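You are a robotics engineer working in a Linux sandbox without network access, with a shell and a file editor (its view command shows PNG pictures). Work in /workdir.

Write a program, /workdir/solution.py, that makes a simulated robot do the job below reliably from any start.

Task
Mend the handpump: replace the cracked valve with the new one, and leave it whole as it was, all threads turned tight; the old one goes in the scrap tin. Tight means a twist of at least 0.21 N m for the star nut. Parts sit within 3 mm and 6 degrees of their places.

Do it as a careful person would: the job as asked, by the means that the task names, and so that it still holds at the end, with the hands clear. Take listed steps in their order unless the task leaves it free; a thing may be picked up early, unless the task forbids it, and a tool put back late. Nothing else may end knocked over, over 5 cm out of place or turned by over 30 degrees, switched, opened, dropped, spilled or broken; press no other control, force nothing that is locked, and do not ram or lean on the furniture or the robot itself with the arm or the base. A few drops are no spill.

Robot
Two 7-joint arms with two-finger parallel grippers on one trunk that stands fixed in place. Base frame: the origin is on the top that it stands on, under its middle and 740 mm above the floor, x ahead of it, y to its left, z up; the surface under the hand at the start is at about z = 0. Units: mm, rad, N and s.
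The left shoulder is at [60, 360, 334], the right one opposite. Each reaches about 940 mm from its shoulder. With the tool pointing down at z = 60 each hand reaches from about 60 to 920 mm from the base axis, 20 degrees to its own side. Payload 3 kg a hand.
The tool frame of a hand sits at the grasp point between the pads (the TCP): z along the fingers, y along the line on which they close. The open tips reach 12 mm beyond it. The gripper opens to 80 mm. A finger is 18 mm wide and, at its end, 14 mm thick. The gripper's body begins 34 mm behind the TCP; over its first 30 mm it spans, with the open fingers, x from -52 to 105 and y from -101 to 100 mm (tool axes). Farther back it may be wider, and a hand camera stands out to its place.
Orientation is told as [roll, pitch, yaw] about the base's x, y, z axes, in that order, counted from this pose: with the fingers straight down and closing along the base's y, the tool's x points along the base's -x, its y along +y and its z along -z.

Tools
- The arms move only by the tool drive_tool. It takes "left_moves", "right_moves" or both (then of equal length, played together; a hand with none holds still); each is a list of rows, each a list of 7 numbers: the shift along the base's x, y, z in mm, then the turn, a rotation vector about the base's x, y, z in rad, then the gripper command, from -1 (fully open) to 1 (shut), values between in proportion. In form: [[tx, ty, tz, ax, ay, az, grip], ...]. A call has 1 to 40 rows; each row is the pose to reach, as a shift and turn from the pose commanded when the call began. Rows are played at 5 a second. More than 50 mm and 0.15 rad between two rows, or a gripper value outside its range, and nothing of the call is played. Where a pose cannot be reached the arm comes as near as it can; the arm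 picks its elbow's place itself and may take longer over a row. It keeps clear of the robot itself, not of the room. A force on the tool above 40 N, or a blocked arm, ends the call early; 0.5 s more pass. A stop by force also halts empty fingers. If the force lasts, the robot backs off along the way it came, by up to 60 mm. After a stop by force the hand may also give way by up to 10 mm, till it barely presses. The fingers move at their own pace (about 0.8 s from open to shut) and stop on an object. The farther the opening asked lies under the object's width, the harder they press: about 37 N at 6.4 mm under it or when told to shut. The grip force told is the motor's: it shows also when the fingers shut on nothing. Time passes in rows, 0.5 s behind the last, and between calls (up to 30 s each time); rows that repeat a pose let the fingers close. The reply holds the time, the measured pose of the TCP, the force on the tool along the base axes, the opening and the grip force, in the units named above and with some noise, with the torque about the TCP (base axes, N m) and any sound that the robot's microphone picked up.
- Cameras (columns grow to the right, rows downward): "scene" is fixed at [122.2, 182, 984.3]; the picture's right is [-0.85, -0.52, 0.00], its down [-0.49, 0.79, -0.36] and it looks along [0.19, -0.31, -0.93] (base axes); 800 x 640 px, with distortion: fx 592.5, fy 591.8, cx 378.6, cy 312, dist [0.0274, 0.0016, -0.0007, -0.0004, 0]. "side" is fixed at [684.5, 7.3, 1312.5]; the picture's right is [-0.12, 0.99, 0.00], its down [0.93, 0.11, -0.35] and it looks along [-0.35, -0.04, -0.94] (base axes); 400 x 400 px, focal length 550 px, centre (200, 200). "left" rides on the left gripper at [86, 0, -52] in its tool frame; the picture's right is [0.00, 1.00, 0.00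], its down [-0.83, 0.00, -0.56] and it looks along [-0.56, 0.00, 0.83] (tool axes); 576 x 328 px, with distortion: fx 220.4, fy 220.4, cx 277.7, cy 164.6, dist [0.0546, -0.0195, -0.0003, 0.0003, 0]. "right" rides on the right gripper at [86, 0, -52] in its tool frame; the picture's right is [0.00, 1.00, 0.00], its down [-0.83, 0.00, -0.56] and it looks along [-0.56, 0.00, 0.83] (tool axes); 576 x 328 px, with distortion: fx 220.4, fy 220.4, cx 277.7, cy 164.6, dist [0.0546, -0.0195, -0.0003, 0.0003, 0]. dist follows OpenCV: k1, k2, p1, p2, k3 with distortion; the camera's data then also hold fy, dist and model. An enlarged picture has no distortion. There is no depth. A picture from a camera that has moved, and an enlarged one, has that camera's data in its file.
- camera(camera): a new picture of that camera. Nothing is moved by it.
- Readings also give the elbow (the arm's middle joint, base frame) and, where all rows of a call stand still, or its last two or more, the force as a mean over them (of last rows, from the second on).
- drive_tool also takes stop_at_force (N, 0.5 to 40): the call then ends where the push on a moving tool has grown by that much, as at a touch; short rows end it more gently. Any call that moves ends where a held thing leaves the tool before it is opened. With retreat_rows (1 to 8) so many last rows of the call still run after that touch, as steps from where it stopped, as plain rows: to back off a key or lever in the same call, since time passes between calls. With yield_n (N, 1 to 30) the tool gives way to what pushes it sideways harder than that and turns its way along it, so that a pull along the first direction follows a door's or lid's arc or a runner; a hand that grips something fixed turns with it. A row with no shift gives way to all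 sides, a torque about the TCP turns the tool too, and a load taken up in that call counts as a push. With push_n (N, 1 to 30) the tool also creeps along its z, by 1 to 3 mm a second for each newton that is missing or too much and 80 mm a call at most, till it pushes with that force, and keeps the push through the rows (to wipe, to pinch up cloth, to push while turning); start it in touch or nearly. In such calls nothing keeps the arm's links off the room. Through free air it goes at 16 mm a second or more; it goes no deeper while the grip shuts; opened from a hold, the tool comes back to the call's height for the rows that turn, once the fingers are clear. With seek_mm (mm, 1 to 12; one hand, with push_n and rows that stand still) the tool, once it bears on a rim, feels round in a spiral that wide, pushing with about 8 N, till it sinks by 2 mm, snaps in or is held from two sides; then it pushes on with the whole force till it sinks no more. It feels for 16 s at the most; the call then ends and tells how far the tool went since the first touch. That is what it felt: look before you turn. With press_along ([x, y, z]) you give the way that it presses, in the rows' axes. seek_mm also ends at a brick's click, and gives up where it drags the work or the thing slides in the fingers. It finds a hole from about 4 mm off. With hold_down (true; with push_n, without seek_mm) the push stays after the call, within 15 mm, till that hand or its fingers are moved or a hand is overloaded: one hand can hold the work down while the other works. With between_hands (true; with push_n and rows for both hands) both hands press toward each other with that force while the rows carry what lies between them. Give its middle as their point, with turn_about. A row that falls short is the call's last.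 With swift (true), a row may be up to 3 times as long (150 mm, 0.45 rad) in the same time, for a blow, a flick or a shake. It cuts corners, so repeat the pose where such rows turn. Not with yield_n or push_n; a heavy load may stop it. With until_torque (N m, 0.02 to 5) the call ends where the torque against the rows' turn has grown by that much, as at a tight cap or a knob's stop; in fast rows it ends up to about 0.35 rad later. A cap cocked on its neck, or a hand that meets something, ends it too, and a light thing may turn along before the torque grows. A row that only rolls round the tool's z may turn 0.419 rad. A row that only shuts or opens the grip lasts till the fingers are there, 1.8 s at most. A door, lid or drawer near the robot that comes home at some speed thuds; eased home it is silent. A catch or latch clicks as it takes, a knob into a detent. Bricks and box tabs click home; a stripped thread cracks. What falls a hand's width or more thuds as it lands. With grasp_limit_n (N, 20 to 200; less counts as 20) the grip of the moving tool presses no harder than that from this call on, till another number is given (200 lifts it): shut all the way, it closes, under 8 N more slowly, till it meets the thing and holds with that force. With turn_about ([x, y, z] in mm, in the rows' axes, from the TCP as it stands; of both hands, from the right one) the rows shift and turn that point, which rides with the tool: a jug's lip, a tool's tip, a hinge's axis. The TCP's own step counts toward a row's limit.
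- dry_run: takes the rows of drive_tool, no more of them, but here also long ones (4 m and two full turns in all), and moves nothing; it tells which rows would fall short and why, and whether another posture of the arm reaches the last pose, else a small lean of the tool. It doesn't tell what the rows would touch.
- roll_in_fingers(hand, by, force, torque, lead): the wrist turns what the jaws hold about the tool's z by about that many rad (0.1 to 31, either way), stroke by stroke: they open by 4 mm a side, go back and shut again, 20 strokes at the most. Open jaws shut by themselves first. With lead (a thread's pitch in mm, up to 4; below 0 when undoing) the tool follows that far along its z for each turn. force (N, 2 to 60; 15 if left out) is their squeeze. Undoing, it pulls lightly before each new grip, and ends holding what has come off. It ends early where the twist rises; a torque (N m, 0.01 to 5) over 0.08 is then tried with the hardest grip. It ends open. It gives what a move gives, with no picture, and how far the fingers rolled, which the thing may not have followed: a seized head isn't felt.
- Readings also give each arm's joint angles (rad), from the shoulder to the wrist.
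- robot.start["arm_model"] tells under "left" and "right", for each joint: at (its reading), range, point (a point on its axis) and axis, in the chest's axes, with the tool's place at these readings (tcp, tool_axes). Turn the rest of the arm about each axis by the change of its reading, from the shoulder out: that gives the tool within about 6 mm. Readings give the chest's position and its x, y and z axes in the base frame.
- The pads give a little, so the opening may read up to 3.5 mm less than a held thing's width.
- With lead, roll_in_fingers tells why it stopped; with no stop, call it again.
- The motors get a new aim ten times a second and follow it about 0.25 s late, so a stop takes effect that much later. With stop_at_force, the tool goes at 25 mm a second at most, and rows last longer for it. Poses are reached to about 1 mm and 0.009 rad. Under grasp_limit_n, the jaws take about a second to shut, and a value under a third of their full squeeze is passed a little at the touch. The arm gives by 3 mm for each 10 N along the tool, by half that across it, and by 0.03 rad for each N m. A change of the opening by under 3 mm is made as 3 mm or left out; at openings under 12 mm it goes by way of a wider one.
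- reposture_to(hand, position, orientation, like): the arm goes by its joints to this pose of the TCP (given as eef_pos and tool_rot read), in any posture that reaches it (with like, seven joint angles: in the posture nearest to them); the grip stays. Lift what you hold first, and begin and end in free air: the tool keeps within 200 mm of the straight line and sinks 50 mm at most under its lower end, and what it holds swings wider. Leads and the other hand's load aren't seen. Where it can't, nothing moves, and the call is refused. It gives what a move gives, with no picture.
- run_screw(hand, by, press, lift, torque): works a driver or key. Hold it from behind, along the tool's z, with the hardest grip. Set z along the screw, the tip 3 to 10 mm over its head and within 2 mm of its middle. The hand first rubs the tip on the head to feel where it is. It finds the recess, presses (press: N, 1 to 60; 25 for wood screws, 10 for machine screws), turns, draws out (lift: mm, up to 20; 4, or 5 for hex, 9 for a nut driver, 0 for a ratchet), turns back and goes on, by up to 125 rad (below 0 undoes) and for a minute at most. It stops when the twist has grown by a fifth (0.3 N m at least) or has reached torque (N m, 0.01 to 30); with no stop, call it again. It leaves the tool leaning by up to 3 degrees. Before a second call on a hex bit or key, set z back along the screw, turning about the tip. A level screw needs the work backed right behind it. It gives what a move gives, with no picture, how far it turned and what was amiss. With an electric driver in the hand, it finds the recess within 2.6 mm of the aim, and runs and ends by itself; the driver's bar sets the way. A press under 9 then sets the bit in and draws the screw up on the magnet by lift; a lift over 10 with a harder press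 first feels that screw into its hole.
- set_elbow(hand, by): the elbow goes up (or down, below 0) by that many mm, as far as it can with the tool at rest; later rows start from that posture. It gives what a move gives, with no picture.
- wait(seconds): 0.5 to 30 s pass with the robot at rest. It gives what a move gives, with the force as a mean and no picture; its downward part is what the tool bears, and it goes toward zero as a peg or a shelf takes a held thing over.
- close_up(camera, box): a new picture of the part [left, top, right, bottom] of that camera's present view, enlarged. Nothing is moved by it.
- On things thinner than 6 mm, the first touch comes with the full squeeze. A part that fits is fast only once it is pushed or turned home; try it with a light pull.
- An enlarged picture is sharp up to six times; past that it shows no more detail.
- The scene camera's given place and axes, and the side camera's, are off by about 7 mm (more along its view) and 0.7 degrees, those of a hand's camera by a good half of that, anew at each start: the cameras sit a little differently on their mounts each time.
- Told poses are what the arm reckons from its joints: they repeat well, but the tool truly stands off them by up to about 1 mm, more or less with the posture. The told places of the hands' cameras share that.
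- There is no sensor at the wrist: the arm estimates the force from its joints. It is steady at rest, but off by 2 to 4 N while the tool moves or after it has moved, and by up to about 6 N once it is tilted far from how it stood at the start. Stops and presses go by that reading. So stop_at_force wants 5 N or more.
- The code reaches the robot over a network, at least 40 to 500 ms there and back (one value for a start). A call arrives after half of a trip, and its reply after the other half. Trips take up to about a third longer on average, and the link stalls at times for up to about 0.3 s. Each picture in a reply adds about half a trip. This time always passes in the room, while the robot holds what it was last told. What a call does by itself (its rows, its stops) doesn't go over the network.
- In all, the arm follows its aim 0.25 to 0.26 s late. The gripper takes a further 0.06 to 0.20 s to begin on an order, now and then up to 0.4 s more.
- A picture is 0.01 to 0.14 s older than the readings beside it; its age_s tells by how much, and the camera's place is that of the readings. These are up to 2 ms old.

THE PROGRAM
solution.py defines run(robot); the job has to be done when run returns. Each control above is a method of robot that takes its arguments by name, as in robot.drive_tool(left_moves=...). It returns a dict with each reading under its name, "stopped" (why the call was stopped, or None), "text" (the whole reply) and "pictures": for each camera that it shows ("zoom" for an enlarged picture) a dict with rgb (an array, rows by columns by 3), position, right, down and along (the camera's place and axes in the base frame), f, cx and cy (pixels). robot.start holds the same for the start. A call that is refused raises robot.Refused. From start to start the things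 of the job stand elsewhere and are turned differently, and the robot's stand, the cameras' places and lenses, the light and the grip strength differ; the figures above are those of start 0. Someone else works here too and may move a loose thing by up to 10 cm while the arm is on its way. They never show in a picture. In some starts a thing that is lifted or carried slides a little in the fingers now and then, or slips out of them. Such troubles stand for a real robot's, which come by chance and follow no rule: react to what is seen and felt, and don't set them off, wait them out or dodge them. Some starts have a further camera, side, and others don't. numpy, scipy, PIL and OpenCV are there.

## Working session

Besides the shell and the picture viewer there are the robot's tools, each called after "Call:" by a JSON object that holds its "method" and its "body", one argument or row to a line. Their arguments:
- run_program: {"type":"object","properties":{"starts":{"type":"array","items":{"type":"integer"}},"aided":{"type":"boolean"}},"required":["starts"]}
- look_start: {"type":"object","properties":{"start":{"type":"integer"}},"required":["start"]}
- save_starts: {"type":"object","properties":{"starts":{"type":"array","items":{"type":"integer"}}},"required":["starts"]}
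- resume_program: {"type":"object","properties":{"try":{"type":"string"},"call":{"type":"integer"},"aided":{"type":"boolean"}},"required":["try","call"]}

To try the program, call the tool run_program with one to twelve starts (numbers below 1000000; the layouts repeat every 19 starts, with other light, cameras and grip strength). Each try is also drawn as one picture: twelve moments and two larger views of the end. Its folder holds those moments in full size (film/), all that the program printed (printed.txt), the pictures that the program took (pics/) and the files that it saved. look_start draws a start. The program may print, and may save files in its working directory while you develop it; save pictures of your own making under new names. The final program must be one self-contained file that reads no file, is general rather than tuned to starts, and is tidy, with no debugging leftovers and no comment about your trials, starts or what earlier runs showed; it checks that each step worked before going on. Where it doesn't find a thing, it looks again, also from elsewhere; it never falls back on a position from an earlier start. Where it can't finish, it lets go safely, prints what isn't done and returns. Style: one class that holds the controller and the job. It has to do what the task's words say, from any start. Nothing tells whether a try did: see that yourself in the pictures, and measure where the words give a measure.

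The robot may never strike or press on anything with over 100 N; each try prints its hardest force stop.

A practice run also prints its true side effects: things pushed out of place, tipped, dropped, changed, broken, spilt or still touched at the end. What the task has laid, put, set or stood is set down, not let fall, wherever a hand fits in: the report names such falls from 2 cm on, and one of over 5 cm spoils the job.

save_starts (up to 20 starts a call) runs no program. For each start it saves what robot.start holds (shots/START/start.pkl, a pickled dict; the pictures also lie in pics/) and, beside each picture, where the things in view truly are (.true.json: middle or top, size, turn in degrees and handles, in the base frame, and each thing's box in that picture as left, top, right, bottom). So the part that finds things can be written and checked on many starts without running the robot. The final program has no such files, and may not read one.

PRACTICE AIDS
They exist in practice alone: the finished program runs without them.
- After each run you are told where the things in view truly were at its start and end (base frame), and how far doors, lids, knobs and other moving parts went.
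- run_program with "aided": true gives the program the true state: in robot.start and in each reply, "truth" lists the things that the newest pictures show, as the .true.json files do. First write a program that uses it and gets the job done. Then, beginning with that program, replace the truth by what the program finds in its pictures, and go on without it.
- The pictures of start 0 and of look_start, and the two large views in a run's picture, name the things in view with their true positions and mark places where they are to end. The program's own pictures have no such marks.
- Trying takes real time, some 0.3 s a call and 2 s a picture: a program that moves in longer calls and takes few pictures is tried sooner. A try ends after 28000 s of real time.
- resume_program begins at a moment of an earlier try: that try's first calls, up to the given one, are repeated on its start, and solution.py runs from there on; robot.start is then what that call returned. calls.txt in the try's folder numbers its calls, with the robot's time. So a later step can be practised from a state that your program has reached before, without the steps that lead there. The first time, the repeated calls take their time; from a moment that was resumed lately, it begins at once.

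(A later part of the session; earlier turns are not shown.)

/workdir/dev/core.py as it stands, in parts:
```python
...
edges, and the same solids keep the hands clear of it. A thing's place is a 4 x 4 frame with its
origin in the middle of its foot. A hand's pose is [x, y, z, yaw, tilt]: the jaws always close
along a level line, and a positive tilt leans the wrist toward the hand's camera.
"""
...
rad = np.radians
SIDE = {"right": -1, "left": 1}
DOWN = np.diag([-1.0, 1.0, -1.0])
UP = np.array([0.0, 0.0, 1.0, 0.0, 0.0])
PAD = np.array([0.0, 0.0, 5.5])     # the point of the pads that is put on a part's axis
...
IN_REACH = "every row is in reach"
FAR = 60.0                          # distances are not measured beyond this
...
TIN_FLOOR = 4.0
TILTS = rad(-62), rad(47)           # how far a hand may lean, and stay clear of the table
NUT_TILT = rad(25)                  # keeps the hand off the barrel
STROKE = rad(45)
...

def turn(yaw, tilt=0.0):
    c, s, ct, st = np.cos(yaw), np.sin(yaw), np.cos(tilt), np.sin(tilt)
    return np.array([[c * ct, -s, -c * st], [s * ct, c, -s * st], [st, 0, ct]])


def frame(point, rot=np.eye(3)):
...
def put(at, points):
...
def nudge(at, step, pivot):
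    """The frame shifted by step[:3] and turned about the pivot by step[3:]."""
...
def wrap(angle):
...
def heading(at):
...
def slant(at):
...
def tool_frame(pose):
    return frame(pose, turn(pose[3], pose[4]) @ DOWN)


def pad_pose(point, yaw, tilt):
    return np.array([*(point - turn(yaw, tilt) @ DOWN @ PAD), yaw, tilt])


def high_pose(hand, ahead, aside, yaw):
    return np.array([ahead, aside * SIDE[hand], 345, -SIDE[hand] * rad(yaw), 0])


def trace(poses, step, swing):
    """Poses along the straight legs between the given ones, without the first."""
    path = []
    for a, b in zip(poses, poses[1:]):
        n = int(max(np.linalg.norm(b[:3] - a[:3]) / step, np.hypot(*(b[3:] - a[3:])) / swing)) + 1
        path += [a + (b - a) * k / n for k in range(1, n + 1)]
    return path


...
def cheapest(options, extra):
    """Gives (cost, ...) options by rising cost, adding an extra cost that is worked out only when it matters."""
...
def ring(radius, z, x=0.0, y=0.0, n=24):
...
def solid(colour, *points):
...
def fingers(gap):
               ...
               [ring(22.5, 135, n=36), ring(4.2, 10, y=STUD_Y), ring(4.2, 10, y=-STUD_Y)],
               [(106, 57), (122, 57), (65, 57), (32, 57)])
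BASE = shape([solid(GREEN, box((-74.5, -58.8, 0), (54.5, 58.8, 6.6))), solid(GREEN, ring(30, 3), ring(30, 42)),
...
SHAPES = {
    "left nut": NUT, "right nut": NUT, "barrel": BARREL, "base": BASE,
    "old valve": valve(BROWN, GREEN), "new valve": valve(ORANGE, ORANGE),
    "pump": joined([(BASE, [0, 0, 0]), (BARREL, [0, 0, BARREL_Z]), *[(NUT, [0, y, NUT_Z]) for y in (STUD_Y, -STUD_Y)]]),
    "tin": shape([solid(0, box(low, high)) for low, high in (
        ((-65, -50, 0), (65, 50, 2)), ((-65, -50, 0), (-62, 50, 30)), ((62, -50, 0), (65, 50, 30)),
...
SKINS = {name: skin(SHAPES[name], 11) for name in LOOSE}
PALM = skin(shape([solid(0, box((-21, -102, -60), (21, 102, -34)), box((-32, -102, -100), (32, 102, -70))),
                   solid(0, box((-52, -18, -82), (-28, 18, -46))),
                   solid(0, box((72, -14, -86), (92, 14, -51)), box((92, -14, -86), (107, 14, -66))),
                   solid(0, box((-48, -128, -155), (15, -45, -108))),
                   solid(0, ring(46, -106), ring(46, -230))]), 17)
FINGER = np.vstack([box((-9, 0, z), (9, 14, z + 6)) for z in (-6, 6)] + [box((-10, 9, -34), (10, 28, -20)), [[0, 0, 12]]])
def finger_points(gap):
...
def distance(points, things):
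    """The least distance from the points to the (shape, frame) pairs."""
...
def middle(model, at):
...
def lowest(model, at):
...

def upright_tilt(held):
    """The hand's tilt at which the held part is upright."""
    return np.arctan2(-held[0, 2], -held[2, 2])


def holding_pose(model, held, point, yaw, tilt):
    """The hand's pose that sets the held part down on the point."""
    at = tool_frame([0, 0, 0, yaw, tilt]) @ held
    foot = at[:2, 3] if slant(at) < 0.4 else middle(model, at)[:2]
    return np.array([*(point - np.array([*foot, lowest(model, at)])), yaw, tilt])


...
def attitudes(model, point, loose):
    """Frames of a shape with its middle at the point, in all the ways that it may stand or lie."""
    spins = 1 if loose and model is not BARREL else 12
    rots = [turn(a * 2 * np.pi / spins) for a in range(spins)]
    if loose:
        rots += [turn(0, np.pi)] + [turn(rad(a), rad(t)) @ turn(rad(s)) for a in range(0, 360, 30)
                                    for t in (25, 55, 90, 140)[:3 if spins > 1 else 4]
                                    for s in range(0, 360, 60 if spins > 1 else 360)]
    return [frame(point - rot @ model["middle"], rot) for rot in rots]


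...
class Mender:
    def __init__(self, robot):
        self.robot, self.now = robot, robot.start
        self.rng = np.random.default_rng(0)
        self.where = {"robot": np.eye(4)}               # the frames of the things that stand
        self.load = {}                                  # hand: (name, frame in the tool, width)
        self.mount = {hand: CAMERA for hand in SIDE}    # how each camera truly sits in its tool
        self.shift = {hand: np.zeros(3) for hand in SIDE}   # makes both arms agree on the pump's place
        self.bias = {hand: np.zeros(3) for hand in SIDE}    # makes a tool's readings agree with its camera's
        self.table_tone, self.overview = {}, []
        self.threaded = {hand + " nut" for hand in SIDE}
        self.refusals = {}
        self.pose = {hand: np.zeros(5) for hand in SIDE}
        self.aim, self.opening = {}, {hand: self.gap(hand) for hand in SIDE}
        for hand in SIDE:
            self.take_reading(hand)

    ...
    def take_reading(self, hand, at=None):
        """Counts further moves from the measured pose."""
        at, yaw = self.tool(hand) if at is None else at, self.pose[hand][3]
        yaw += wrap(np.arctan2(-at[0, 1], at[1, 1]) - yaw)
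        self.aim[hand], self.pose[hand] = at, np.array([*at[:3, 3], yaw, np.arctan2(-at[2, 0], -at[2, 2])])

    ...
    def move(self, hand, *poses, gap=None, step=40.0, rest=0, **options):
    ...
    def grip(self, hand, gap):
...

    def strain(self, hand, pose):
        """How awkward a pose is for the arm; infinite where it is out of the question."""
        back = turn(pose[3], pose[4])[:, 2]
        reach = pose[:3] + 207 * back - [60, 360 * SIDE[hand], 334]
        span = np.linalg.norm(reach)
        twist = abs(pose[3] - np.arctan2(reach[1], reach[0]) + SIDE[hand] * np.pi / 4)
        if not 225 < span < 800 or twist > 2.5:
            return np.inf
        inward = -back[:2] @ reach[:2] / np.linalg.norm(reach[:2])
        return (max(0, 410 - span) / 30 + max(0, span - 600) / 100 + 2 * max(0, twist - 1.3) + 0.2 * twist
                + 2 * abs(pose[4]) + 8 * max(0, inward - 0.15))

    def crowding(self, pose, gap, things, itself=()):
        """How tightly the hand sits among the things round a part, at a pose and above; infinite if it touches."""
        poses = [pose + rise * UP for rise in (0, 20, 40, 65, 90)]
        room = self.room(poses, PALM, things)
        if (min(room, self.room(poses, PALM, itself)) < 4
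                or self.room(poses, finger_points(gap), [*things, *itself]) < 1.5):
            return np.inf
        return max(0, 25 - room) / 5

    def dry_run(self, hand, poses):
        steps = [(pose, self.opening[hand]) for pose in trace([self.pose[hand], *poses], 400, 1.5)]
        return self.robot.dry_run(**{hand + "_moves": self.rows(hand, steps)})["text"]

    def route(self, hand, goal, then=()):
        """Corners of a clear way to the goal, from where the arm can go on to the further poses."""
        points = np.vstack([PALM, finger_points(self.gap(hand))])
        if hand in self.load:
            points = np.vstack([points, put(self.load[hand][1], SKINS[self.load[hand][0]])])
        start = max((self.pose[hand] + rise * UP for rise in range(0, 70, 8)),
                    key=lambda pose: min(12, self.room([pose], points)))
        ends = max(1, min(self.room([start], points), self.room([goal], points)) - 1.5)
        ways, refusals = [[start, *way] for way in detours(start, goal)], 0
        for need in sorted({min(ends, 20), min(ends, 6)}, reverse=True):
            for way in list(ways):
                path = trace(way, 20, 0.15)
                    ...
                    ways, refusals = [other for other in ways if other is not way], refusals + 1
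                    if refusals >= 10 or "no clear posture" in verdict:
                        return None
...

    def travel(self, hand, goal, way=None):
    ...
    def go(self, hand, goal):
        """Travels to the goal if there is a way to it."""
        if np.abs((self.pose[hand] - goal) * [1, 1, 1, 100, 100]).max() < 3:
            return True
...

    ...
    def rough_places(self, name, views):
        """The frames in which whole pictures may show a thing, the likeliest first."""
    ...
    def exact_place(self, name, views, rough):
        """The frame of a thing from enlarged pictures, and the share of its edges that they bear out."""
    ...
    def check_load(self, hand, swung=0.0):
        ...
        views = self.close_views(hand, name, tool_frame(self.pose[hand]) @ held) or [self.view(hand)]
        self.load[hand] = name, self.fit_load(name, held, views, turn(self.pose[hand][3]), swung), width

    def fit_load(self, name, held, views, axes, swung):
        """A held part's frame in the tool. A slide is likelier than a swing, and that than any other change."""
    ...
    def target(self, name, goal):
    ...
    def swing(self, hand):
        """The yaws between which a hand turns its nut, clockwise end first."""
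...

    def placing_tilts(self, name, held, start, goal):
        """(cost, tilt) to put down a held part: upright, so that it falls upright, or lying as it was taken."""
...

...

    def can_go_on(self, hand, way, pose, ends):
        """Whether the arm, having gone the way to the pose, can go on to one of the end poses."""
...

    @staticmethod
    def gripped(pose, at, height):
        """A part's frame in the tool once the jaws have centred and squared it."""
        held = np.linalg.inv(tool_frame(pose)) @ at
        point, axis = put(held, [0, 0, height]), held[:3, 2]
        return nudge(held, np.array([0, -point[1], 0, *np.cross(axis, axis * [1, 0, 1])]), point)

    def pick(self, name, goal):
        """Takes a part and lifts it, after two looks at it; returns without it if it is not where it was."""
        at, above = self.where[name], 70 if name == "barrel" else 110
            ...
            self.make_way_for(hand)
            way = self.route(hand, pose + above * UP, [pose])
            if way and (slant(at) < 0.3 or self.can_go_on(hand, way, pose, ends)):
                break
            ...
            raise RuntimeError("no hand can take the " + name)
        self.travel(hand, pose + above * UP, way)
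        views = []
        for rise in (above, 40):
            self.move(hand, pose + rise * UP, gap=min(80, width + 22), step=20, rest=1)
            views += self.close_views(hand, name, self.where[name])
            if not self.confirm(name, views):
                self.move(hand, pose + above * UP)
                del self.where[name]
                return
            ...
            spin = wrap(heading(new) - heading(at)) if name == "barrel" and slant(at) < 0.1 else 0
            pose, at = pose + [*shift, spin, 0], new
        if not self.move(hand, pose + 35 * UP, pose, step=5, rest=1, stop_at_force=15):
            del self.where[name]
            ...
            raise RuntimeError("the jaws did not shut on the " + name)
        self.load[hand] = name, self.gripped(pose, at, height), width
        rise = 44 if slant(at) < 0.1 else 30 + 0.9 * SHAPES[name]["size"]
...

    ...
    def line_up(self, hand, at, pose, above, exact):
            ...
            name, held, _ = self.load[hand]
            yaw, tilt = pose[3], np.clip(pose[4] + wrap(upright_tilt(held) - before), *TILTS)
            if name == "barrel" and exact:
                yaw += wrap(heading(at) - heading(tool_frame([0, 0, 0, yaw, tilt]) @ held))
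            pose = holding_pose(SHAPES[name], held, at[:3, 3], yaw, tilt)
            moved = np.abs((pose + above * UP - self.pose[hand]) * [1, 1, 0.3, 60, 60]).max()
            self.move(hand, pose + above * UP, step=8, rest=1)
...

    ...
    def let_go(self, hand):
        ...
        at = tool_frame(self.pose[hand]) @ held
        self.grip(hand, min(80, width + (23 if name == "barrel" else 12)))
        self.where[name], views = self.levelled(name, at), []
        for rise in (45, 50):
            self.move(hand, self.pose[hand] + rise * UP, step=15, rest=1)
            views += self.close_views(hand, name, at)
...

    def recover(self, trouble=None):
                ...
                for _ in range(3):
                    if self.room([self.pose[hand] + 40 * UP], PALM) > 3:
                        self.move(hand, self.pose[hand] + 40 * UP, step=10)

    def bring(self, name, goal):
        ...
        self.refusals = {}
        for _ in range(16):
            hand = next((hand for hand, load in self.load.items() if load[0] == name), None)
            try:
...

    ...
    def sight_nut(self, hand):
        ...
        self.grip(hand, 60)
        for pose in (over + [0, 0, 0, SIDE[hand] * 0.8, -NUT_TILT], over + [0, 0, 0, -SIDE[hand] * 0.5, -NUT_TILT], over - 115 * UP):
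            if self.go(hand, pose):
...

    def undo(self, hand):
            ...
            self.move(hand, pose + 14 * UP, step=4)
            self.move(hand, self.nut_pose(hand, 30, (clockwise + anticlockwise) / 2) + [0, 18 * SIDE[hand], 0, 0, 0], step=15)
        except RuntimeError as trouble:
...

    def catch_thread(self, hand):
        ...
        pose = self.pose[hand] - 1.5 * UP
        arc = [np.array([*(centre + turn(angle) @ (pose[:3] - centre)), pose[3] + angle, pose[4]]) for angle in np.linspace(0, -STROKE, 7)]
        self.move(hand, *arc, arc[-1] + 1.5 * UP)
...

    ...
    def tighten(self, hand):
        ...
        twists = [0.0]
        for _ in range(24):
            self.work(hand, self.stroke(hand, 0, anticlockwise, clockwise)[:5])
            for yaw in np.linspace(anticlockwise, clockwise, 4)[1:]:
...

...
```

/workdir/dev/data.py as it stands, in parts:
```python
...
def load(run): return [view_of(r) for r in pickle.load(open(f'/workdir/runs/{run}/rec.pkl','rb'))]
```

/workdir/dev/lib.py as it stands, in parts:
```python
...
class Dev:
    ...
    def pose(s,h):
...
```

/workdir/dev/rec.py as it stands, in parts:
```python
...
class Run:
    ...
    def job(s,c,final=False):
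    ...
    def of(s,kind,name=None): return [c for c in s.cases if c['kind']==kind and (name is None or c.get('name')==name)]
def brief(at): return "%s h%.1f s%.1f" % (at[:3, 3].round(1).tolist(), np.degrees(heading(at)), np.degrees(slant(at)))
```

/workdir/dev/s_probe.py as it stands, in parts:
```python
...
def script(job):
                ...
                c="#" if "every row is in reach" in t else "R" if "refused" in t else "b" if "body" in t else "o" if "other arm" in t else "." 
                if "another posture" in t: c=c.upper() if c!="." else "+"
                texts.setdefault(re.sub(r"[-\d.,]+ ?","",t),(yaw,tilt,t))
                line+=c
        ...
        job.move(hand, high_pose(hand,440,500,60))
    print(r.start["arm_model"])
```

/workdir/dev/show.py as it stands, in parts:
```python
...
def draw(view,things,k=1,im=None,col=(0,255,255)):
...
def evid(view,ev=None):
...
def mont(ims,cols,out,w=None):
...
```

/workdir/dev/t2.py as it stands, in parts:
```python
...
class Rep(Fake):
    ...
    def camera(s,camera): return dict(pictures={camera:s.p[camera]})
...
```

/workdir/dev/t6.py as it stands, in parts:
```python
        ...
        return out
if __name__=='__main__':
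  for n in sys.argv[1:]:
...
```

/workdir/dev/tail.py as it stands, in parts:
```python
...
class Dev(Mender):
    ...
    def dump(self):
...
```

```bash
cd /workdir/dev; cat > t12.py <<'E'
import pickle,numpy as np,re,collections
from core import *
D=sum((pickle.load(open(f'/workdir/runs/022_start{k}/reach.pkl','rb')) for k in(0,1,3)),[])
def cls(t): return 'ok' if IN_REACH in t else 'none' if 'no clear posture' in t else 'other' if 'another posture' in t else 'lean' if 'lean' in t else '?'
def wrist(hand,pose):
    """forearm direction with the elbow straight up"""
    R=turn(pose[3],pose[4]); back=R[:,2]; reach=pose[:3]+207*back-[60,360*SIDE[hand],334]; span=np.linalg.norm(reach)
    az=np.arctan2(reach[1],reach[0]); rel=pose[3]-az
    return span,np.degrees(rel)*-SIDE[hand],np.linalg.norm(reach[:2]),reach[2]
if __name__=='__main__':
  print(collections.Counter(cls(t) for _,_,t in D))
  c=collections.Counter(re.sub(r'[-\d.,]+ ?','',t)[:260] for _,_,t in D)
  for k,v in c.most_common(9): print(v,k)
  print([np.round(x,2).tolist() for x in pickle.load(open('/workdir/shots/0/start.pkl','rb'))['arm_model']['left']['range']])
  for lo,hi in((380,700),):
    print('span',lo,hi,' cols rel yaw -135..225 step 20')
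    for t0 in range(-80,60,14):
        line=''
        for y0 in range(-135,225,20):
            s=[cls(t)=='ok' for h,p,t in D for sp,rel,*_ in [wrist(h,p)] if lo<sp<hi and y0<=(rel+135)%360-135<y0+20 and t0<=np.degrees(p[4])<t0+14]
            line+='%6s'%('%d/%d'%(sum(s),len(s)))
        print('%4d'%t0,line)
  for s0 in range(100,900,50):
    s=[cls(t)=='ok' for h,p,t in D for sp,rel,*_ in [wrist(h,p)] if s0<sp<s0+50 and -30<rel<130]
    print(s0,sum(s),len(s),end='; ')
E
python t12.py
```

```text
Counter({'ok': 1317, 'none': 526, 'other': 257})
1317 every row is in reach
78 left hand would fall short: row (row : the arm would meet the robot's body; short by mm and rad; another posture of the arm reaches the last pose)
77 right hand would fall short: row (row : the arm would meet the robot's body; short by mm and rad; another posture of the arm reaches the last pose)
70 right hand would fall short: row (row : the arm is stretched; short by mm and rad; no clear posture reaches the last pose from here)
69 left hand would fall short: row (row : the arm is stretched; short by mm and rad; no clear posture reaches the last pose from here)
48 left hand would fall short: row (row : joint at its end (is at the shoulder); short by mm and rad; another posture of the arm reaches the last pose)
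40 left hand would fall short: row (row : the arm would meet the robot's body; short by mm and rad; no clear posture reaches the last pose from here; it does with the tool turned by [] rad about the base axes)
40 left hand would fall short: row (row : the arm would meet the other arm; short by mm and rad; no clear posture reaches the last pose from here)
37 right hand would fall short: row (row : the arm would meet the other arm; short by mm and rad; no clear posture reaches the last pose from here)
[[-2.86, 2.86], [-1.73, 1.73], [-2.86, 2.86], [0.1, 3.04], [-2.86, 2.86], [-0.58, 3.12], [-3.65, 2.08]]
span 380 700  cols rel yaw -135..225 step 20
 -80    0/0   3/3   6/6   4/4   6/6 13/13 13/13   4/4 10/11   0/6  7/10   5/5   3/3   0/1   3/4   1/3   3/4   3/4
 -66    2/2   8/8   2/2   5/5 10/10   7/7   5/5   7/8 10/12  9/10   4/7   3/4   7/8   1/2   1/2   0/4   4/6   4/4
 -52    1/1   3/4   4/4   3/3 12/12   7/7 12/12   6/6 11/12   9/9   6/7   3/5   6/6   3/3   7/8   3/3   5/6   5/6
 -38    0/0   5/5   6/6   4/4   5/5   8/8   4/4   4/4   6/6   6/6   4/5   2/3   2/3   6/6   6/7   4/6   5/6   5/6
 -24    0/0   5/5   5/5   8/8   6/6   8/8   6/6   4/4   3/3   5/5   2/2 10/12   6/6   3/3   6/6   0/3   5/7   6/7
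 -10    5/6 10/10  9/10   2/3   5/6   2/2   5/5   2/2   6/6   6/6   5/5   7/7   5/6   4/4   4/5   3/5   5/9   2/2
   4    2/2   5/5   2/2   5/6   7/7   3/3   3/4   6/6   7/7   3/3   7/7   5/5 15/15   5/5   7/7   5/5  7/12   0/0
  18    4/5   5/7   3/3   3/3   3/4   6/7   2/2   4/5   3/4   8/8   2/2   6/6   5/5   6/6  9/10   4/5   2/6   0/1
  32    2/5   8/9   5/5   3/3   2/4   1/3   1/1   3/3   4/4   2/2   6/6   7/7   6/6 11/11   8/8  9/11   4/7   0/2
  46    2/7   1/5   2/5   3/6   4/8   1/1   1/3   3/4   7/7   6/6   8/8   3/3 13/13   6/6   9/9   4/8  8/13   0/4
100 0 20; 150 0 39; 200 1 44; 250 29 57; 300 59 66; 350 80 85; 400 76 81; 450 87 89; 500 73 76; 550 69 73; 600 55 67; 650 55 65; 700 47 63; 750 36 54; 800 3 36; 850 0 25; 
```

```bash
cd /workdir/dev; cat > t13.py <<'E'
from t12 import *
m=Mender.__new__(Mender)
S=np.array([m.strain(h,p)-2*abs(p[4]) for h,p,t in D]); ok=np.array([cls(t)=='ok' for h,p,t in D]); T=np.array([p[4] for h,p,t in D])
for sel,nm in((T<-0.5,'neg'),(abs(T)<0.5,'mid'),(T>0.5,'pos')):
    print(nm,*['%s:%d/%d'%(a,ok[sel&(S>=a)&(S<=b)].sum(),(sel&(S>=a)&(S<=b)).sum()) for a,b in zip([0,.5,1,2,3,4,6,9,np.inf],[.5,1,2,3,4,6,9,99,np.inf])])
# failures with low strain
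why=lambda t:re.search(r'\(row \d+: ([^;]*)',t).group(1)[:34]
C=collections.defaultdict(list)
for (h,p,t),s in zip(D,S):
    if s<4 and cls(t)!='ok':
        W=p[:3]+207*turn(p[3],p[4])[:,2]
        C[why(t)].append('%s W(%d %d %d) r%d t%d'%(cls(t)[0],W[0],W[1]*-SIDE[h],W[2],wrist(h,p)[1],np.degrees(p[4])))
for k,v in C.items(): print(k,len(v),'; '.join(v[:14]))
E
python t13.py
```

```text
neg 0:130/148 0.5:58/63 1:83/103 2:54/67 3:29/34 4:36/63 6:25/44 9:8/27 inf:56/215
mid 0:120/122 0.5:51/53 1:111/122 2:88/102 3:51/60 4:56/77 6:8/24 9:0/2 inf:92/304
pos 0:33/33 0.5:12/12 1:55/55 2:49/58 3:35/47 4:31/52 6:16/34 9:0/3 inf:30/176
the arm would meet the other arm 70 o W(227 372 299) r-79 t23; n W(68 275 225) r56 t-62; n W(70 237 248) r85 t-43; n W(125 307 147) r67 t-67; n W(233 369 308) r-67 t-19; o W(186 330 226) r88 t-36; n W(51 218 161) r77 t-75; n W(192 407 312) r-60 t14; o W(174 332 238) r122 t-52; n W(175 390 330) r72 t4; n W(155 219 255) r-66 t12; n W(97 196 197) r117 t-60; n W(153 404 199) r76 t-61; n W(174 377 266) r-4 t-11
the arm would meet the robot's bod 40 o W(285 224 240) r178 t32; n W(355 -283 144) r-1 t-78; n W(41 10 255) r62 t-52; n W(-1 9 177) r71 t-65; n W(20 -14 236) r103 t-55; n W(256 300 219) r25 t31; n W(156 220 111) r53 t-77; o W(299 188 213) r181 t55; o W(242 156 239) r179 t45; n W(274 359 214) r-33 t-39; n W(157 -612 135) r-29 t-71; o W(319 131 191) r187 t44; n W(139 71 162) r-88 t56; n W(192 236 268) r-60 t-3
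joint 2, 4 at its end (1 is at the 2 n W(31 47 182) r-56 t58; o W(164 39 294) r187 t31
joint 4 at its end (1 is at the sh 1 o W(78 0 220) r-76 t52
the arm is stretched 6 n W(499 267 143) r-24 t-60; n W(270 406 250) r-4 t-47; n W(503 253 123) r25 t-76; n W(479 311 230) r-9 t-45; n W(678 72 106) r-32 t-72; n W(420 319 141) r22 t-62
joint 7 at its end (1 is at the sh 1 o W(225 166 245) r173 t55
```

```bash
cd /workdir/dev; cp core.py core_021.py; python - <<'E'
s=open('core.py').read()
def rep(a,b,n=1):
    global s
    assert s.count(a)==n,(a,s.count(a))
    s=s.replace(a,b)
rep("""A hand's pose is [x, y, z, yaw, tilt]: the jaws always close
along a level line, and a positive tilt leans the wrist toward the hand's camera.""","""A hand's pose is [x, y, z, yaw, tilt, roll]: yaw and roll give the
line on which the jaws close, and a positive tilt about it leans the wrist toward the hand's camera.""")
rep("UP = np.array([0.0, 0.0, 1.0, 0.0, 0.0])","UP = np.eye(6)[2]")
rep("""TILTS = rad(-62), rad(47)           # how far a hand may lean, and stay clear of the table
""","")
rep("""def turn(yaw, tilt=0.0):
    c, s, ct, st = np.cos(yaw), np.sin(yaw), np.cos(tilt), np.sin(tilt)
    return np.array([[c * ct, -s, -c * st], [s * ct, c, -s * st], [st, 0, ct]])
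""","""def turn(yaw, tilt=0.0, roll=0.0):
    (c, ct, cr), (s, st, sr) = np.cos([yaw, tilt, roll]), np.sin([yaw, tilt, roll])
    return np.array([[c, -s * cr, s * sr], [s, c * cr, -c * sr], [0, sr, cr]]) @ [[ct, 0, -st], [0, 1, 0], [st, 0, ct]]
""")
rep("""    return frame(pose, turn(pose[3], pose[4]) @ DOWN)


def pad_pose(point, yaw, tilt):
    return np.array([*(point - turn(yaw, tilt) @ DOWN @ PAD), yaw, tilt])
""","""    return frame(pose, turn(*pose[3:]) @ DOWN)


def backed(pose, length):
    \"\"\"The pose drawn back along the fingers.\"\"\"
    return pose + [*length * turn(*pose[3:])[:, 2], 0, 0, 0]


def pad_pose(point, yaw, tilt, roll=0.0):
    return backed(np.array([*point, yaw, tilt, roll]), PAD[2])
""")
rep("345, -SIDE[hand] * rad(yaw), 0])","345, -SIDE[hand] * rad(yaw), 0, 0])")
rep("np.hypot(*(b[3:] - a[3:])) / swing)) + 1","(np.hypot(*(b - a)[3:5]) + abs(b[5] - a[5])) / swing)) + 1")
rep("[(106, 57), (122, 57), (65, 57), (32, 57)])","[(106, 57), (121, 57), (127, 57), (68, 57), (54, 57), (38, 57)])")
rep("solid(0, ring(46, -106), ring(46, -230))]), 17)","solid(0, ring(46, -106), ring(54, -260))]), 17)")
rep('''def holding_pose(model, held, point, yaw, tilt):
    """The hand's pose that sets the held part down on the point."""
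    at = tool_frame([0, 0, 0, yaw, tilt]) @ held
    foot = at[:2, 3] if slant(at) < 0.4 else middle(model, at)[:2]
    return np.array([*(point - np.array([*foot, lowest(model, at)])), yaw, tilt])
''','''def holding_pose(model, held, point, *angles):
    """The hand's pose that sets the held part down on the point."""
    at = tool_frame([0, 0, 0, *angles]) @ held
    foot = at[:2, 3] if slant(at) < 0.4 else middle(model, at)[:2]
    return np.array([*(point - np.array([*foot, lowest(model, at)])), *angles])


def jaw_lines(at):
    """(yaw, roll) of lines across a part's axis, among them its own y axis and the level one."""
    spins = np.arange(24) * np.pi / 12
    if slant(at) > 0:
        spins = np.append(spins + np.arctan2(-at[2, 1], at[2, 0]) % (np.pi / 12), [0, np.pi])
    lines = np.outer(np.sin(spins), at[:3, 0]) + np.outer(np.cos(spins), at[:3, 1])
    return [(np.arctan2(-x, y) + turns, np.arcsin(z)) for x, y, z in lines if abs(z) < 0.72
            for turns in (-2 * np.pi, 0, 2 * np.pi)]
''')
rep("""                                    for t in (25, 55, 90, 140)[:3 if spins > 1 else 4]""","""                                    for t in (25, 58, 87, 112 if spins > 1 else 140)""")
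rep("self.pose = {hand: np.zeros(5) for hand in SIDE}","self.pose = {hand: np.zeros(6) for hand in SIDE}")
rep("""        self.aim[hand], self.pose[hand] = at, np.array([*at[:3, 3], yaw, np.arctan2(-at[2, 0], -at[2, 2])])""",
"""        tilt, roll = np.arctan2(-at[2, 0], -at[2, 2]), np.arcsin(at[2, 1])
        self.aim[hand], self.pose[hand] = at, np.array([*at[:3, 3], yaw, tilt, roll])""")
a=s.index("    def strain(self"); b=s.index("    def dry_run(self")
s=s[:a]+'''    def strain(self, hand, pose):
        """How awkward a pose is for the arm; infinite where it is out of the question."""
        wrist = backed(pose, 207)[:3]
        reach = wrist - [60, 360 * SIDE[hand], 334]
        span = np.linalg.norm(reach)
        twist = abs(pose[3] - np.arctan2(reach[1], reach[0]) + SIDE[hand] * np.pi / 4)
        if not 225 < span < 800 or twist > 2.5:
            return np.inf
        outward = (pose[:2] - wrist[:2]) @ reach[:2] / np.linalg.norm(reach[:2]) / 207
        cramped = max(0, 410 - span, 280 - np.hypot(wrist[0] - 60, wrist[1] + 360 * SIDE[hand]), 190 - np.hypot(*wrist[:2]))
        return (cramped / 30 + max(0, span - 600) / 100 + 2 * max(0, twist - 1.3) + 0.2 * twist
                + 2 * abs(pose[4]) + 3 * abs(pose[5]) + 8 * max(0, outward - 0.15))

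    def crowding(self, pose, gap, things):
        """How tightly the hand sits among things at a pose, behind it and above it; infinite if it touches."""
        poses = [pose, pose + 25 * UP, pose + 60 * UP] + [backed(pose, length) for length in (20, 45, 70, 95)]
        if self.room(poses, finger_points(gap), things) < 1.5:
            return np.inf
        room = self.room(poses, PALM, things)
        return max(0, 25 - room) / 5 if room > 4 else np.inf

'''+s[b:]
rep("[1, 1, 1, 100, 100]","[1, 1, 1, 100, 100, 100]")
rep("""        self.load[hand] = name, self.fit_load(name, held, views, turn(self.pose[hand][3]), swung), width""",
"""        axes = turn(self.pose[hand][3], 0, self.pose[hand][5])
        self.load[hand] = name, self.fit_load(name, held, views, axes, swung), width""")
a=s.index("    def placing_tilts(self"); b=s.index("    def can_go_on(self")
s=s[:a]+'''    def leanings(self, name, held, start, goal):
        """(cost, tilt, roll) to put down a held part: upright, so that it falls upright, or lying as it was taken."""
        upright, barrel = upright_tilt(held), name == "barrel"
        if goal == "tin":
            options = [(0, upright, 0), (0, wrap(upright + np.pi), 0)]
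        elif goal == "pump":
            options = [(0, upright, 0)] if abs(upright) < (0.3 if barrel else 0.65) else []
        else:
            shorts = (0, 0.12, 0.24) if barrel else np.arange(0, 3, 0.12)
            options = [(8 * short, upright - np.sign(upright) * short, 0) for short in shorts
                       if short == 0 or abs(upright) - short > 0.55]
            if barrel and slant(tool_frame(start) @ held) > 0.6:
                options.append((15, *start[4:]))
        return [option for option in options if abs(option[1]) < 1.4]

    def placing_yaws(self, hand, name, goal, at, stood, tilt):
        """The yaws at which a hand may set down a part that would stand so at a yaw of 0."""
        if name == "barrel" and (goal == "pump" or abs(tilt) < 0.2 > slant(stood)):
            return heading(at) - heading(stood) + np.arange(-2, 3, 2 if goal == "pump" else 1) * np.pi
        if name.endswith("nut") and goal == "pump":
            return self.swing(hand)[1:] if name.startswith(hand) and abs(tilt - NUT_TILT) < 0.2 else []
        return -SIDE[hand] * rad(np.arange(-150, 256, 30 if goal == "aside" else 15))

    def end_grip(self, at):
        """(strain, pose) of the easiest grip that takes a lying barrel from its top end."""
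        yaw, point = np.arctan2(at[1, 2], at[0, 2]), put(at, [0, 0, 120])
        poses = [pad_pose(point, yaw + k * np.pi, 0.7 if k % 2 else -0.7) for k in range(-2, 3) if k % 2 or at[2, 2] > -0.15]
        return min(((self.strain(hand, pose), pose) for hand in SIDE for pose in poses), key=lambda grip: grip[0])

    def placings(self, hand, name, held, width, start, goal, spots):
        """Ways to put down a part that is held at the start pose: (cost, its frame, the hand's pose), best first."""
        model, things, options, gap = SHAPES[name], self.things(name), [], clear_gap(name, width)
        for extra, tilt, roll in self.leanings(name, held, start, goal):
            foot = self.target(name, goal)[:3, 3] if goal == "pump" else np.zeros(3)
            level, group = holding_pose(model, held, foot, 0, tilt, roll), []
            stood = tool_frame(level) @ held
            if self.crowding(level, gap, []) == np.inf:
                continue
            for cost, at in spots if goal == "aside" else [(0, self.target(name, goal))]:
                for yaw in self.placing_yaws(hand, name, goal, at, stood, tilt):
                    pose = np.array([*at[:3, 3] + turn(yaw) @ (level[:3] - foot), yaw, tilt, roll])
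                    effort = self.strain(hand, pose) + (1 if name == "barrel" else 0.4) * abs(yaw - start[3])
                    if name == "barrel" and slant(stood) > 0.6 and effort < np.inf:
                        effort += 2 * self.end_grip(tool_frame(pose) @ held)[0] + 2 * self.rng.random()
                    group.append((extra + cost + effort, at, pose))
            options += sorted(group, key=lambda option: option[0])[:60]

        def tightness(at, pose):
            laid = tool_frame(pose) @ held
            apart = distance(put(laid, SKINS[name]), things) if goal == "aside" else FAR
            poses = [pose] + ([self.end_grip(laid)[1]] if name == "barrel" and slant(laid) > 0.6 else [])
            return sum(self.crowding(pose, gap, things) for pose in poses) + (FAR - apart) / 20 if apart > 15 else np.inf
        return cheapest(options, tightness)

    def grasps(self, name, goal):
        """Ways to take a part, best first: (cost, hand, pose, height, width, the best poses to put it at the goal)."""
        at, model, options, sequels = self.where[name], SHAPES[name], [], {}
        spots = self.spots(name, middle(model, at))[:40] if goal == "aside" else None
        tilts = rad([0, 12.5, 25] if slant(at) < 0.1 else np.arange(-60, 61, 7.5))
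        for (rank, (height, width)), (yaw, roll), tilt in itertools.product(enumerate(model["grips"]), jaw_lines(at), tilts):
            pose = pad_pose(put(at, [0, 0, height]), yaw, tilt, roll)
            askew = abs(turn(yaw, 0, roll)[:, 1] @ at[:3, 0]) * (name == "barrel")
            options += [(self.strain(hand, pose) + 8 * askew + 1.5 * min(rank, 2), hand, pose, height, width, []) for hand in SIDE]

        def further_cost(hand, pose, height, width, ends):
            gap = min(80, width + 22)
            if self.room([pose], np.vstack([PALM, finger_points(gap)]), [(model, at)]) < 2.5:
                return np.inf
            cost, held = self.crowding(pose, gap, self.things(name)), np.linalg.inv(tool_frame(pose)) @ at
            if cost == np.inf:
                return cost
            key = (hand, height, round(pose[3]), *held[:3, 2].round(1), *held[:3, 0].round(1) * (name == "barrel"))
            if key not in sequels:
                sequels[key] = list(itertools.islice(self.placings(hand, name, held, width, pose, goal, spots), 4))
            ends += [end for total, _, end in sequels[key] if total < sequels[key][0][0] + 3]
            return cost + (sequels[key][0][0] if ends else np.inf)
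        return cheapest(options, further_cost)

'''+s[b:]
a=s.index("    @staticmethod\n    def gripped"); b=s.index("    def pick(self")
s=s[:a]+s[b:]
rep("""def upright_tilt(held):""","""def clear_gap(name, width):
    \"\"\"The opening that lets go of a part.\"\"\"
    return min(80, width + (23 if name == "barrel" else 12))


def upright_tilt(held):""")
rep("way = self.route(hand, pose + above * UP, [pose])\n            if way and (slant","way = self.route(hand, backed(pose, above), [pose])\n            if way and (slant")
rep("""        self.travel(hand, pose + above * UP, way)
        views = []
        for rise in (above, 40):
            self.move(hand, pose + rise * UP, gap=min(80, width + 22), step=20, rest=1)""","""        self.travel(hand, backed(pose, above), way)
        views = []
        for length in (above, 40):
            self.move(hand, backed(pose, length), gap=min(80, width + 22), step=20, rest=1)""")
rep("""                self.move(hand, pose + above * UP)
                del self.where[name]""","""                self.move(hand, backed(pose, above))
                del self.where[name]""")
rep("pose, at = pose + [*shift, spin, 0], new","pose, at = pose + [*shift, spin, 0, 0], new")
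rep("if not self.move(hand, pose + 35 * UP, pose, step=5","if not self.move(hand, backed(pose, 35), pose, step=5")
rep("""        self.load[hand] = name, self.gripped(pose, at, height), width""","""        self.load[hand] = name, gripped(pose, at, height), width""")
rep("""def jaw_lines(at):""",'''def gripped(pose, at, height):
    """A part's frame in the tool once the jaws have centred and squared it."""
    held = np.linalg.inv(tool_frame(pose)) @ at
    point, axis = put(held, [0, 0, height]), held[:3, 2]
    return nudge(held, np.array([0, -point[1], 0, *np.cross(axis, axis * [1, 0, 1])]), point)


def jaw_lines(at):''')
rep("""            yaw, tilt = pose[3], np.clip(pose[4] + wrap(upright_tilt(held) - before), *TILTS)
""","""            swing = wrap(upright_tilt(held) - before)
            if abs(swing) > 0.2:
                raise RuntimeError("the %s has swung in the fingers" % name)
            yaw, tilt, roll = pose[3:] + [0, swing, 0]
""")
rep("pose = holding_pose(SHAPES[name], held, at[:3, 3], yaw, tilt)","pose = holding_pose(SHAPES[name], held, at[:3, 3], yaw, tilt, roll)")
rep("[1, 1, 0.3, 60, 60]","[1, 1, 0.3, 60, 60, 60]")
rep("""        self.grip(hand, min(80, width + (23 if name == "barrel" else 12)))""","""        self.grip(hand, clear_gap(name, width))""")
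rep("""        for rise in (45, 50):
            self.move(hand, self.pose[hand] + rise * UP, step=15, rest=1)""","""        for length in (45, 50):
            self.move(hand, backed(self.pose[hand], length), step=15, rest=1)""")
rep("""                    if self.room([self.pose[hand] + 40 * UP], PALM) > 3:
                        self.move(hand, self.pose[hand] + 40 * UP, step=10)""","""                    if self.room([backed(self.pose[hand], 40)], PALM) > 3:
                        self.move(hand, backed(self.pose[hand], 40), step=10)""")
rep("        for _ in range(16):\n            hand = next(","        for _ in range(24):\n            hand = next(")
rep("over + [0, 0, 0, SIDE[hand] * 0.8, -NUT_TILT], over + [0, 0, 0, -SIDE[hand] * 0.5, -NUT_TILT]","over + [0, 0, 0, SIDE[hand] * 0.8, -NUT_TILT, 0], over + [0, 0, 0, -SIDE[hand] * 0.5, -NUT_TILT, 0]")
rep("[0, 18 * SIDE[hand], 0, 0, 0]","[0, 18 * SIDE[hand], 0, 0, 0, 0]")
rep("pose[3] + angle, pose[4]])","pose[3] + angle, *pose[4:]])")
open('core.py','w').write(s)
E
cat > t14.py <<'E'
# lying-barrel planning on recorded drop cases
from rec import *
import sys,time
def pose6(m): 
    for h in SIDE: m.pose[h]=np.append(m.pose[h],0)[:6]
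for name,k in [('021_start2',0),('021_start4',0),('021_start15',-1),('021_start10',0),('021_start17',0),('021_start16',0),('021_start16',-1),('021_start19',-1),('019_start4',-1),('019_start2',0)][int(sys.argv[1])::2]:
    r=Run(name); c=r.of('exact','barrel')[k]; m,views=r.job(c); pose6(m)
    rc=[x for x in r.of('rough','barrel') if x['call']<=c['call']][-1]; t=time.time()
    rough=m.rough_places('barrel',r.job(rc)[1])[0]
    at,sh=m.exact_place('barrel',views,rough); tr=[t for t in views[-1]['truth'] if t['name']=='pump barrel']
    print('==',name,brief(at),'az %.0f'%np.degrees(np.arctan2(at[1,2],at[0,2])),'x-up %.2f'%at[2,0],'share %.2f'%sh,tr and tr[0]['tilt'],'%.0fs'%(time.time()-t))
    m.where['barrel']=at; pickle.dump(m.where,open(f'/tmp/w_{name}_{k}.pkl','wb')); t=time.time()
    for n,(cost,hand,pose,h,w,ends) in enumerate(itertools.islice(m.grasps('barrel','aside'),3)):
        print('  %.1f'%cost,hand,pose[:3].round(),np.degrees(pose[3:]).round(),h,'->',ends[0][:3].round(),np.degrees(ends[0][3:]).round(),'%.0fs'%(time.time()-t))
E
export OMP_NUM_THREADS=1; (timeout 550 python t14.py 0 > /tmp/a.txt 2>&1 &) ; timeout 550 python t14.py 1 > /tmp/b.txt 2>&1; sleep 25; cut -c1-200 /tmp/a.txt /tmp/b.txt
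```

```text
== 021_start2 [355.2, 133.9, 42.2] h103.8 s87.1 az 24 x-up -0.96 share 0.52 87 12s
  18.1 left [390. 149.  50.] [-156.    0.   -0.] 38 -> [370. 404.  49.] [-90. -73.   0.] 7s
  18.7 left [391. 148.  49.] [-155.    0.  -15.] 38 -> [370. 404.  49.] [-90. -73.   0.] 8s
  18.8 left [391. 148.  49.] [-155.    0.  -16.] 38 -> [370. 404.  49.] [-90. -73.   0.] 8s
== 021_start15 [184.5, -60.0, 34.9] h-174.4 s54.5 az -13 x-up 0.80 share 0.18 111 11s
  5.1 left [273. -81. 100.] [-187.   53.   -9.] 106 -> [ 270. -160.  111.] [-180.   -1.    0.] 22s
  5.3 left [272. -81. 101.] [-187.   38.   -9.] 106 -> [ 228. -100.  111.] [-180.  -16.    0.] 23s
  5.4 left [272. -81. 100.] [-187.   45.   -9.] 106 -> [ 269. -160.  111.] [-180.   -9.    0.] 24s
== 021_start17 [367.2, -51.9, 42.4] h73.0 s86.7 az -3 x-up -0.97 share 0.77 87 11s
  6.8 right [474. -60.  54.] [ -3. -15.  14.] 106 -> [ 450. -165.  108.] [90. 72.  0.] 9s
  8.4 right [488. -60.  55.] [-3. -7. 14.] 121 -> [ 450. -165.  122.] [90. 79.  0.] 12s
  8.6 right [488. -61.  55.] [-3. -7. 15.] 121 -> [ 450. -165.  122.] [90. 79.  0.] 12s
== 021_start16 [175.5, 69.9, 35.9] h-0.7 s61.3 az 151 x-up 0.85 share 0.84 61 10s
  18.2 left [137.  93.  66.] [-22. -30. -13.] 54 -> [266. 366.  64.] [-60. -77.   0.] 45s
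  18.2 left [137.  93.  66.] [-22. -30. -13.] 54 -> [266. 366.  64.] [-60. -77.   0.] 45s
  19.2 left [149.  86.  59.] [-22. -30. -13.] 38 -> [268. 363.  48.] [-60. -77.   0.] 45s
== 019_start4 [486.2, -22.3, 41.2] h-53.9 s78.8 az -4 x-up -0.96 share 0.45 87 10s
== 021_start4 [186.2, 15.2, 43.1] h-100.9 s85.9 az -47 x-up -0.99 share 0.17 111 12s
  11.6 left [260. -62.  56.] [-47. -15.  -6.] 106 -> [ 163. -104.  113.] [-150.   64.    0.] 43s
  11.7 left [261. -64.  55.] [-47. -30.   0.] 106 -> [174. -98. 109.] [-150.   56.    0.] 44s
  12.6 left [261. -63.  55.] [-47. -30.  -6.] 106 -> [174. -98. 109.] [-150.   56.    0.] 48s
== 021_start10 [275.5, -32.3, 40.1] h-11.5 s29.2 az -89 x-up -0.12 share 0.58 30 11s
  10.7 left [276. -87. 137.] [-195.    7.  -28.] 106 -> [ 430. -340.  111.] [-180.   -0.    0.] 24s
  10.9 left [276. -87. 137.] [-196.    7.  -28.] 106 -> [ 430. -340.  111.] [-180.   -0.    0.] 26s
  11.0 left [276. -86. 138.] [-195.    0.  -28.] 106 -> [ 429. -340.  111.] [-180.   -8.    0.] 26s
== 021_start16 [175.5, 69.9, 35.9] h-0.7 s61.3 az 151 x-up 0.85 share 0.84 61 10s
  18.2 left [137.  93.  66.] [-22. -30. -13.] 54 -> [266. 366.  64.] [-60. -77.   0.] 45s
  18.2 left [137.  93.  66.] [-22. -30. -13.] 54 -> [266. 366.  64.] [-60. -77.   0.] 45s
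  19.2 left [149.  86.  59.] [-22. -30. -13.] 38 -> [268. 363.  48.] [-60. -77.   0.] 45s
== 021_start19 [253.7, 1.7, 38.2] h18.9 s61.1 az 171 x-up 0.85 share 0.74 61 10s
  12.9 left [208.  11.  70.] [ -2.  -7. -13.] 54 -> [295. 300.  56.] [ -0. -68.   0.] 64s
  13.0 left [208.  11.  70.] [ -2.  -7. -13.] 54 -> [295. 300.  56.] [ -0. -68.   0.] 64s
  13.2 left [196.  11.  76.] [ -9. -15.   0.] 68 -> [295. 263.  69.] [ 30. -76.   0.] 66s
== 019_start2 [256.4, 140.0, 36.1] h-28.2 s61.2 az 122 x-up 0.85 share 0.80 61 13s
  14.2 left [233. 180.  67.] [-50.  -7. -13.] 54 -> [370. 395.  56.] [-90. -68.   0.] 34s
  14.2 left [233. 180.  67.] [-50.  -7. -13.] 54 -> [370. 395.  56.] [-90. -68.   0.] 34s
  14.2 left [226. 190.  74.] [-50. -15. -13.] 68 -> [370. 415.  69.] [-90. -75.   0.] 34s
```

```bash
cd /workdir/dev; cat > t11.py <<'E'
from rec import *
import sys
ims=[]
for name,k in (('021_start4',0),('021_start15',-1)):
    r=Run(name); c=r.of('exact','barrel')[k]; m,views=r.job(c)
    rc=[x for x in r.of('rough','barrel') if x['call']<=c['call']][-1]
    print([t for t in views[-1]['truth'] if 'barrel' in t['name']])
    for v in views: ims+= [draw(v,m.things()),evid(v)]
mont(ims,2,'/tmp/m.png',600)
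E
OMP_NUM_THREADS=1 python t11.py
```

```text
[{'name': 'pump barrel', 'centre': [199.0, -6.0, 40.0], 'size': [178.0, 131.0, 135.0], 'yaw': -75.0, 'tilt': 111, 'foot_top_z': [-87.0, 168.0]}]
[{'name': 'pump barrel', 'centre': [205.0, -73.0, 40.0], 'size': [178.0, 131.0, 135.0], 'yaw': -20.0, 'tilt': 111, 'foot_top_z': [-87.0, 168.0]}]
```

View /tmp/m.png

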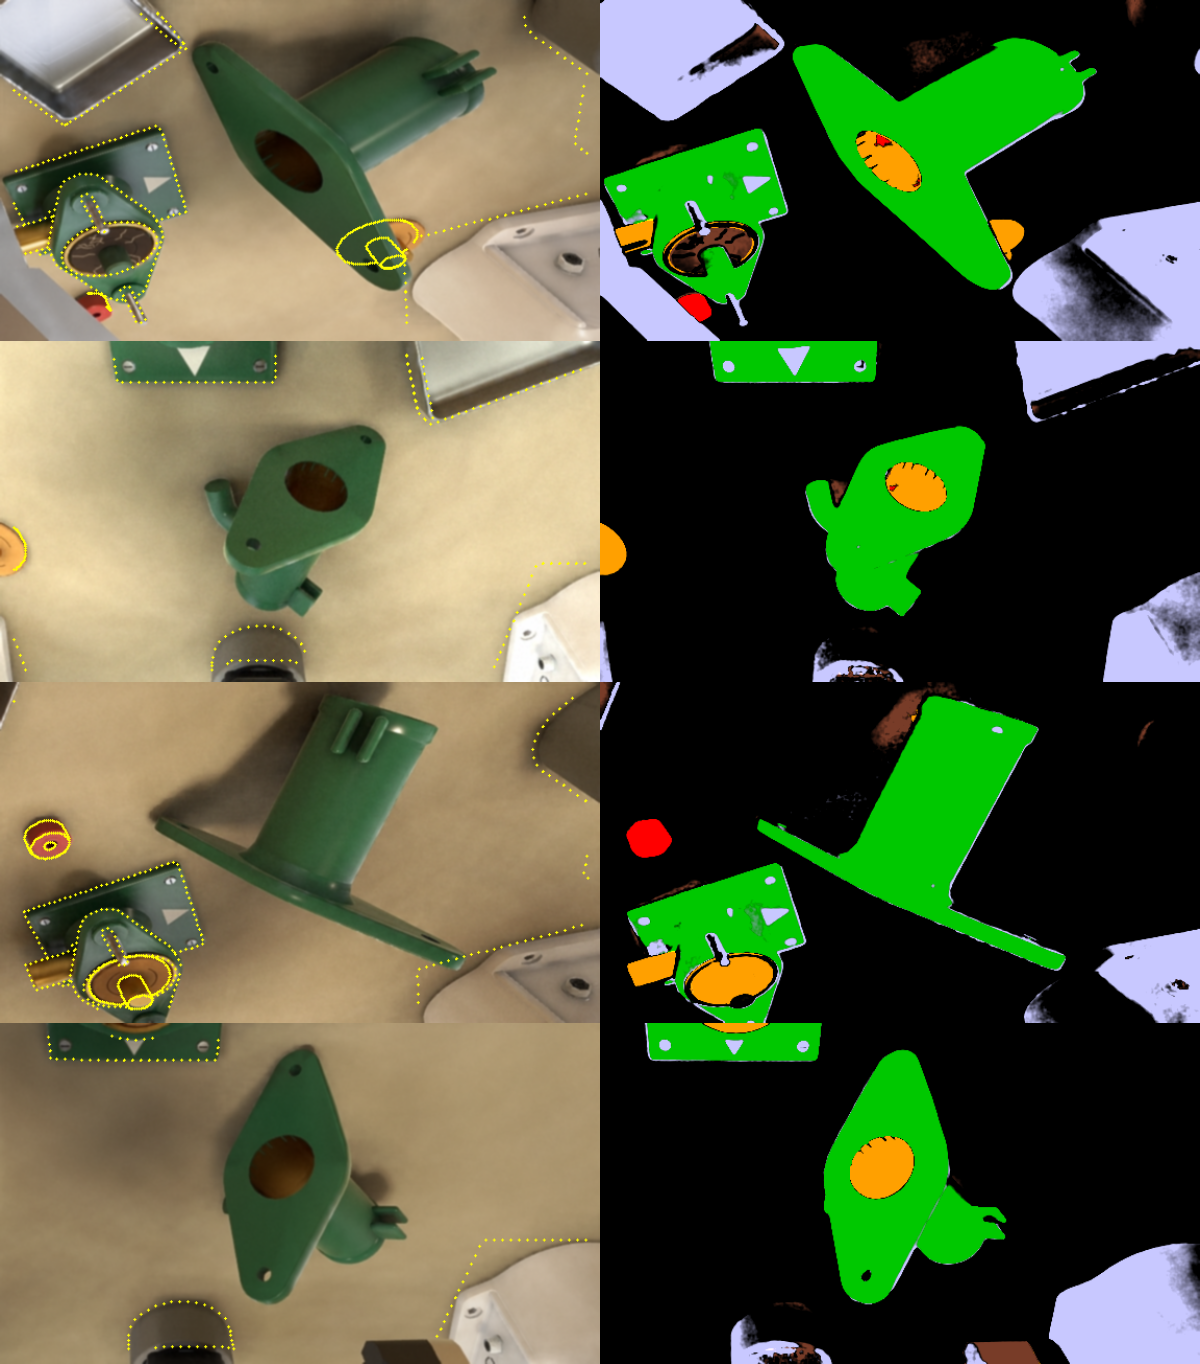

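```bash
cd /workdir/dev; python - <<'E'
from core import *
import collections
for name in ('barrel','new valve','left nut'):
    P=SHAPES[name]['points']; h=ConvexHull(P); A=collections.defaultdict(float)
    com={'barrel':np.array([-4,0,48]),'new valve':np.array([0,0,6]),'left nut':np.array([0,0,9])}[name]
    for sx,eq in zip(h.simplices,h.equations):
        a,b,c=P[sx]; n=eq[:3]; up=-n
        q=com-(com@n+eq[3])*n; w=np.linalg.lstsq(np.vstack([np.array([a,b,c]).T,np.ones(3)]),[*q,1],rcond=None)[0]
        A[(round(np.degrees(np.arccos(up[2]))),round(np.degrees(np.arctan2(up[1],up[0]))) if name=='barrel' and abs(up[2])<.999 else 0, bool(w.min()>-0.03))]+=np.linalg.norm(np.cross(b-a,c-a))/2
    print(name,sorted(((round(v),*k) for k,v in A.items() if v>600 or k[2] and v>100),reverse=True))
E
```

```text
barrel [(9371, 0, 0, False), (4759, 111, 58, True), (4759, 111, -58, True), (3477, 89, 159, True), (3477, 89, -159, True), (2836, 180, 0, False), (2670, 60, 21, True), (2670, 60, -21, True), (2397, 113, 117, True), (2397, 113, -117, True), (1755, 90, 157, False), (1530, 90, -157, False), (1503, 104, 51, False), (1503, 104, -51, False), (895, 89, -180, True), (612, 90, 180, False), (575, 0, 0, True), (563, 88, 172, True), (563, 88, -172, True), (440, 57, 7, True), (440, 57, -8, True), (342, 115, 95, True), (342, 115, -95, True), (289, 115, 97, True), (289, 115, -97, True), (147, 82, 37, True), (147, 82, -38, True), (139, 180, 0, True)]
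new valve [(2845, 0, 0, False), (1905, 141, 0, False), (1820, 141, 0, True), (643, 90, 0, False), (356, 0, 0, True)]
left nut [(1052, 90, 0, True), (110, 180, 0, True)]
```

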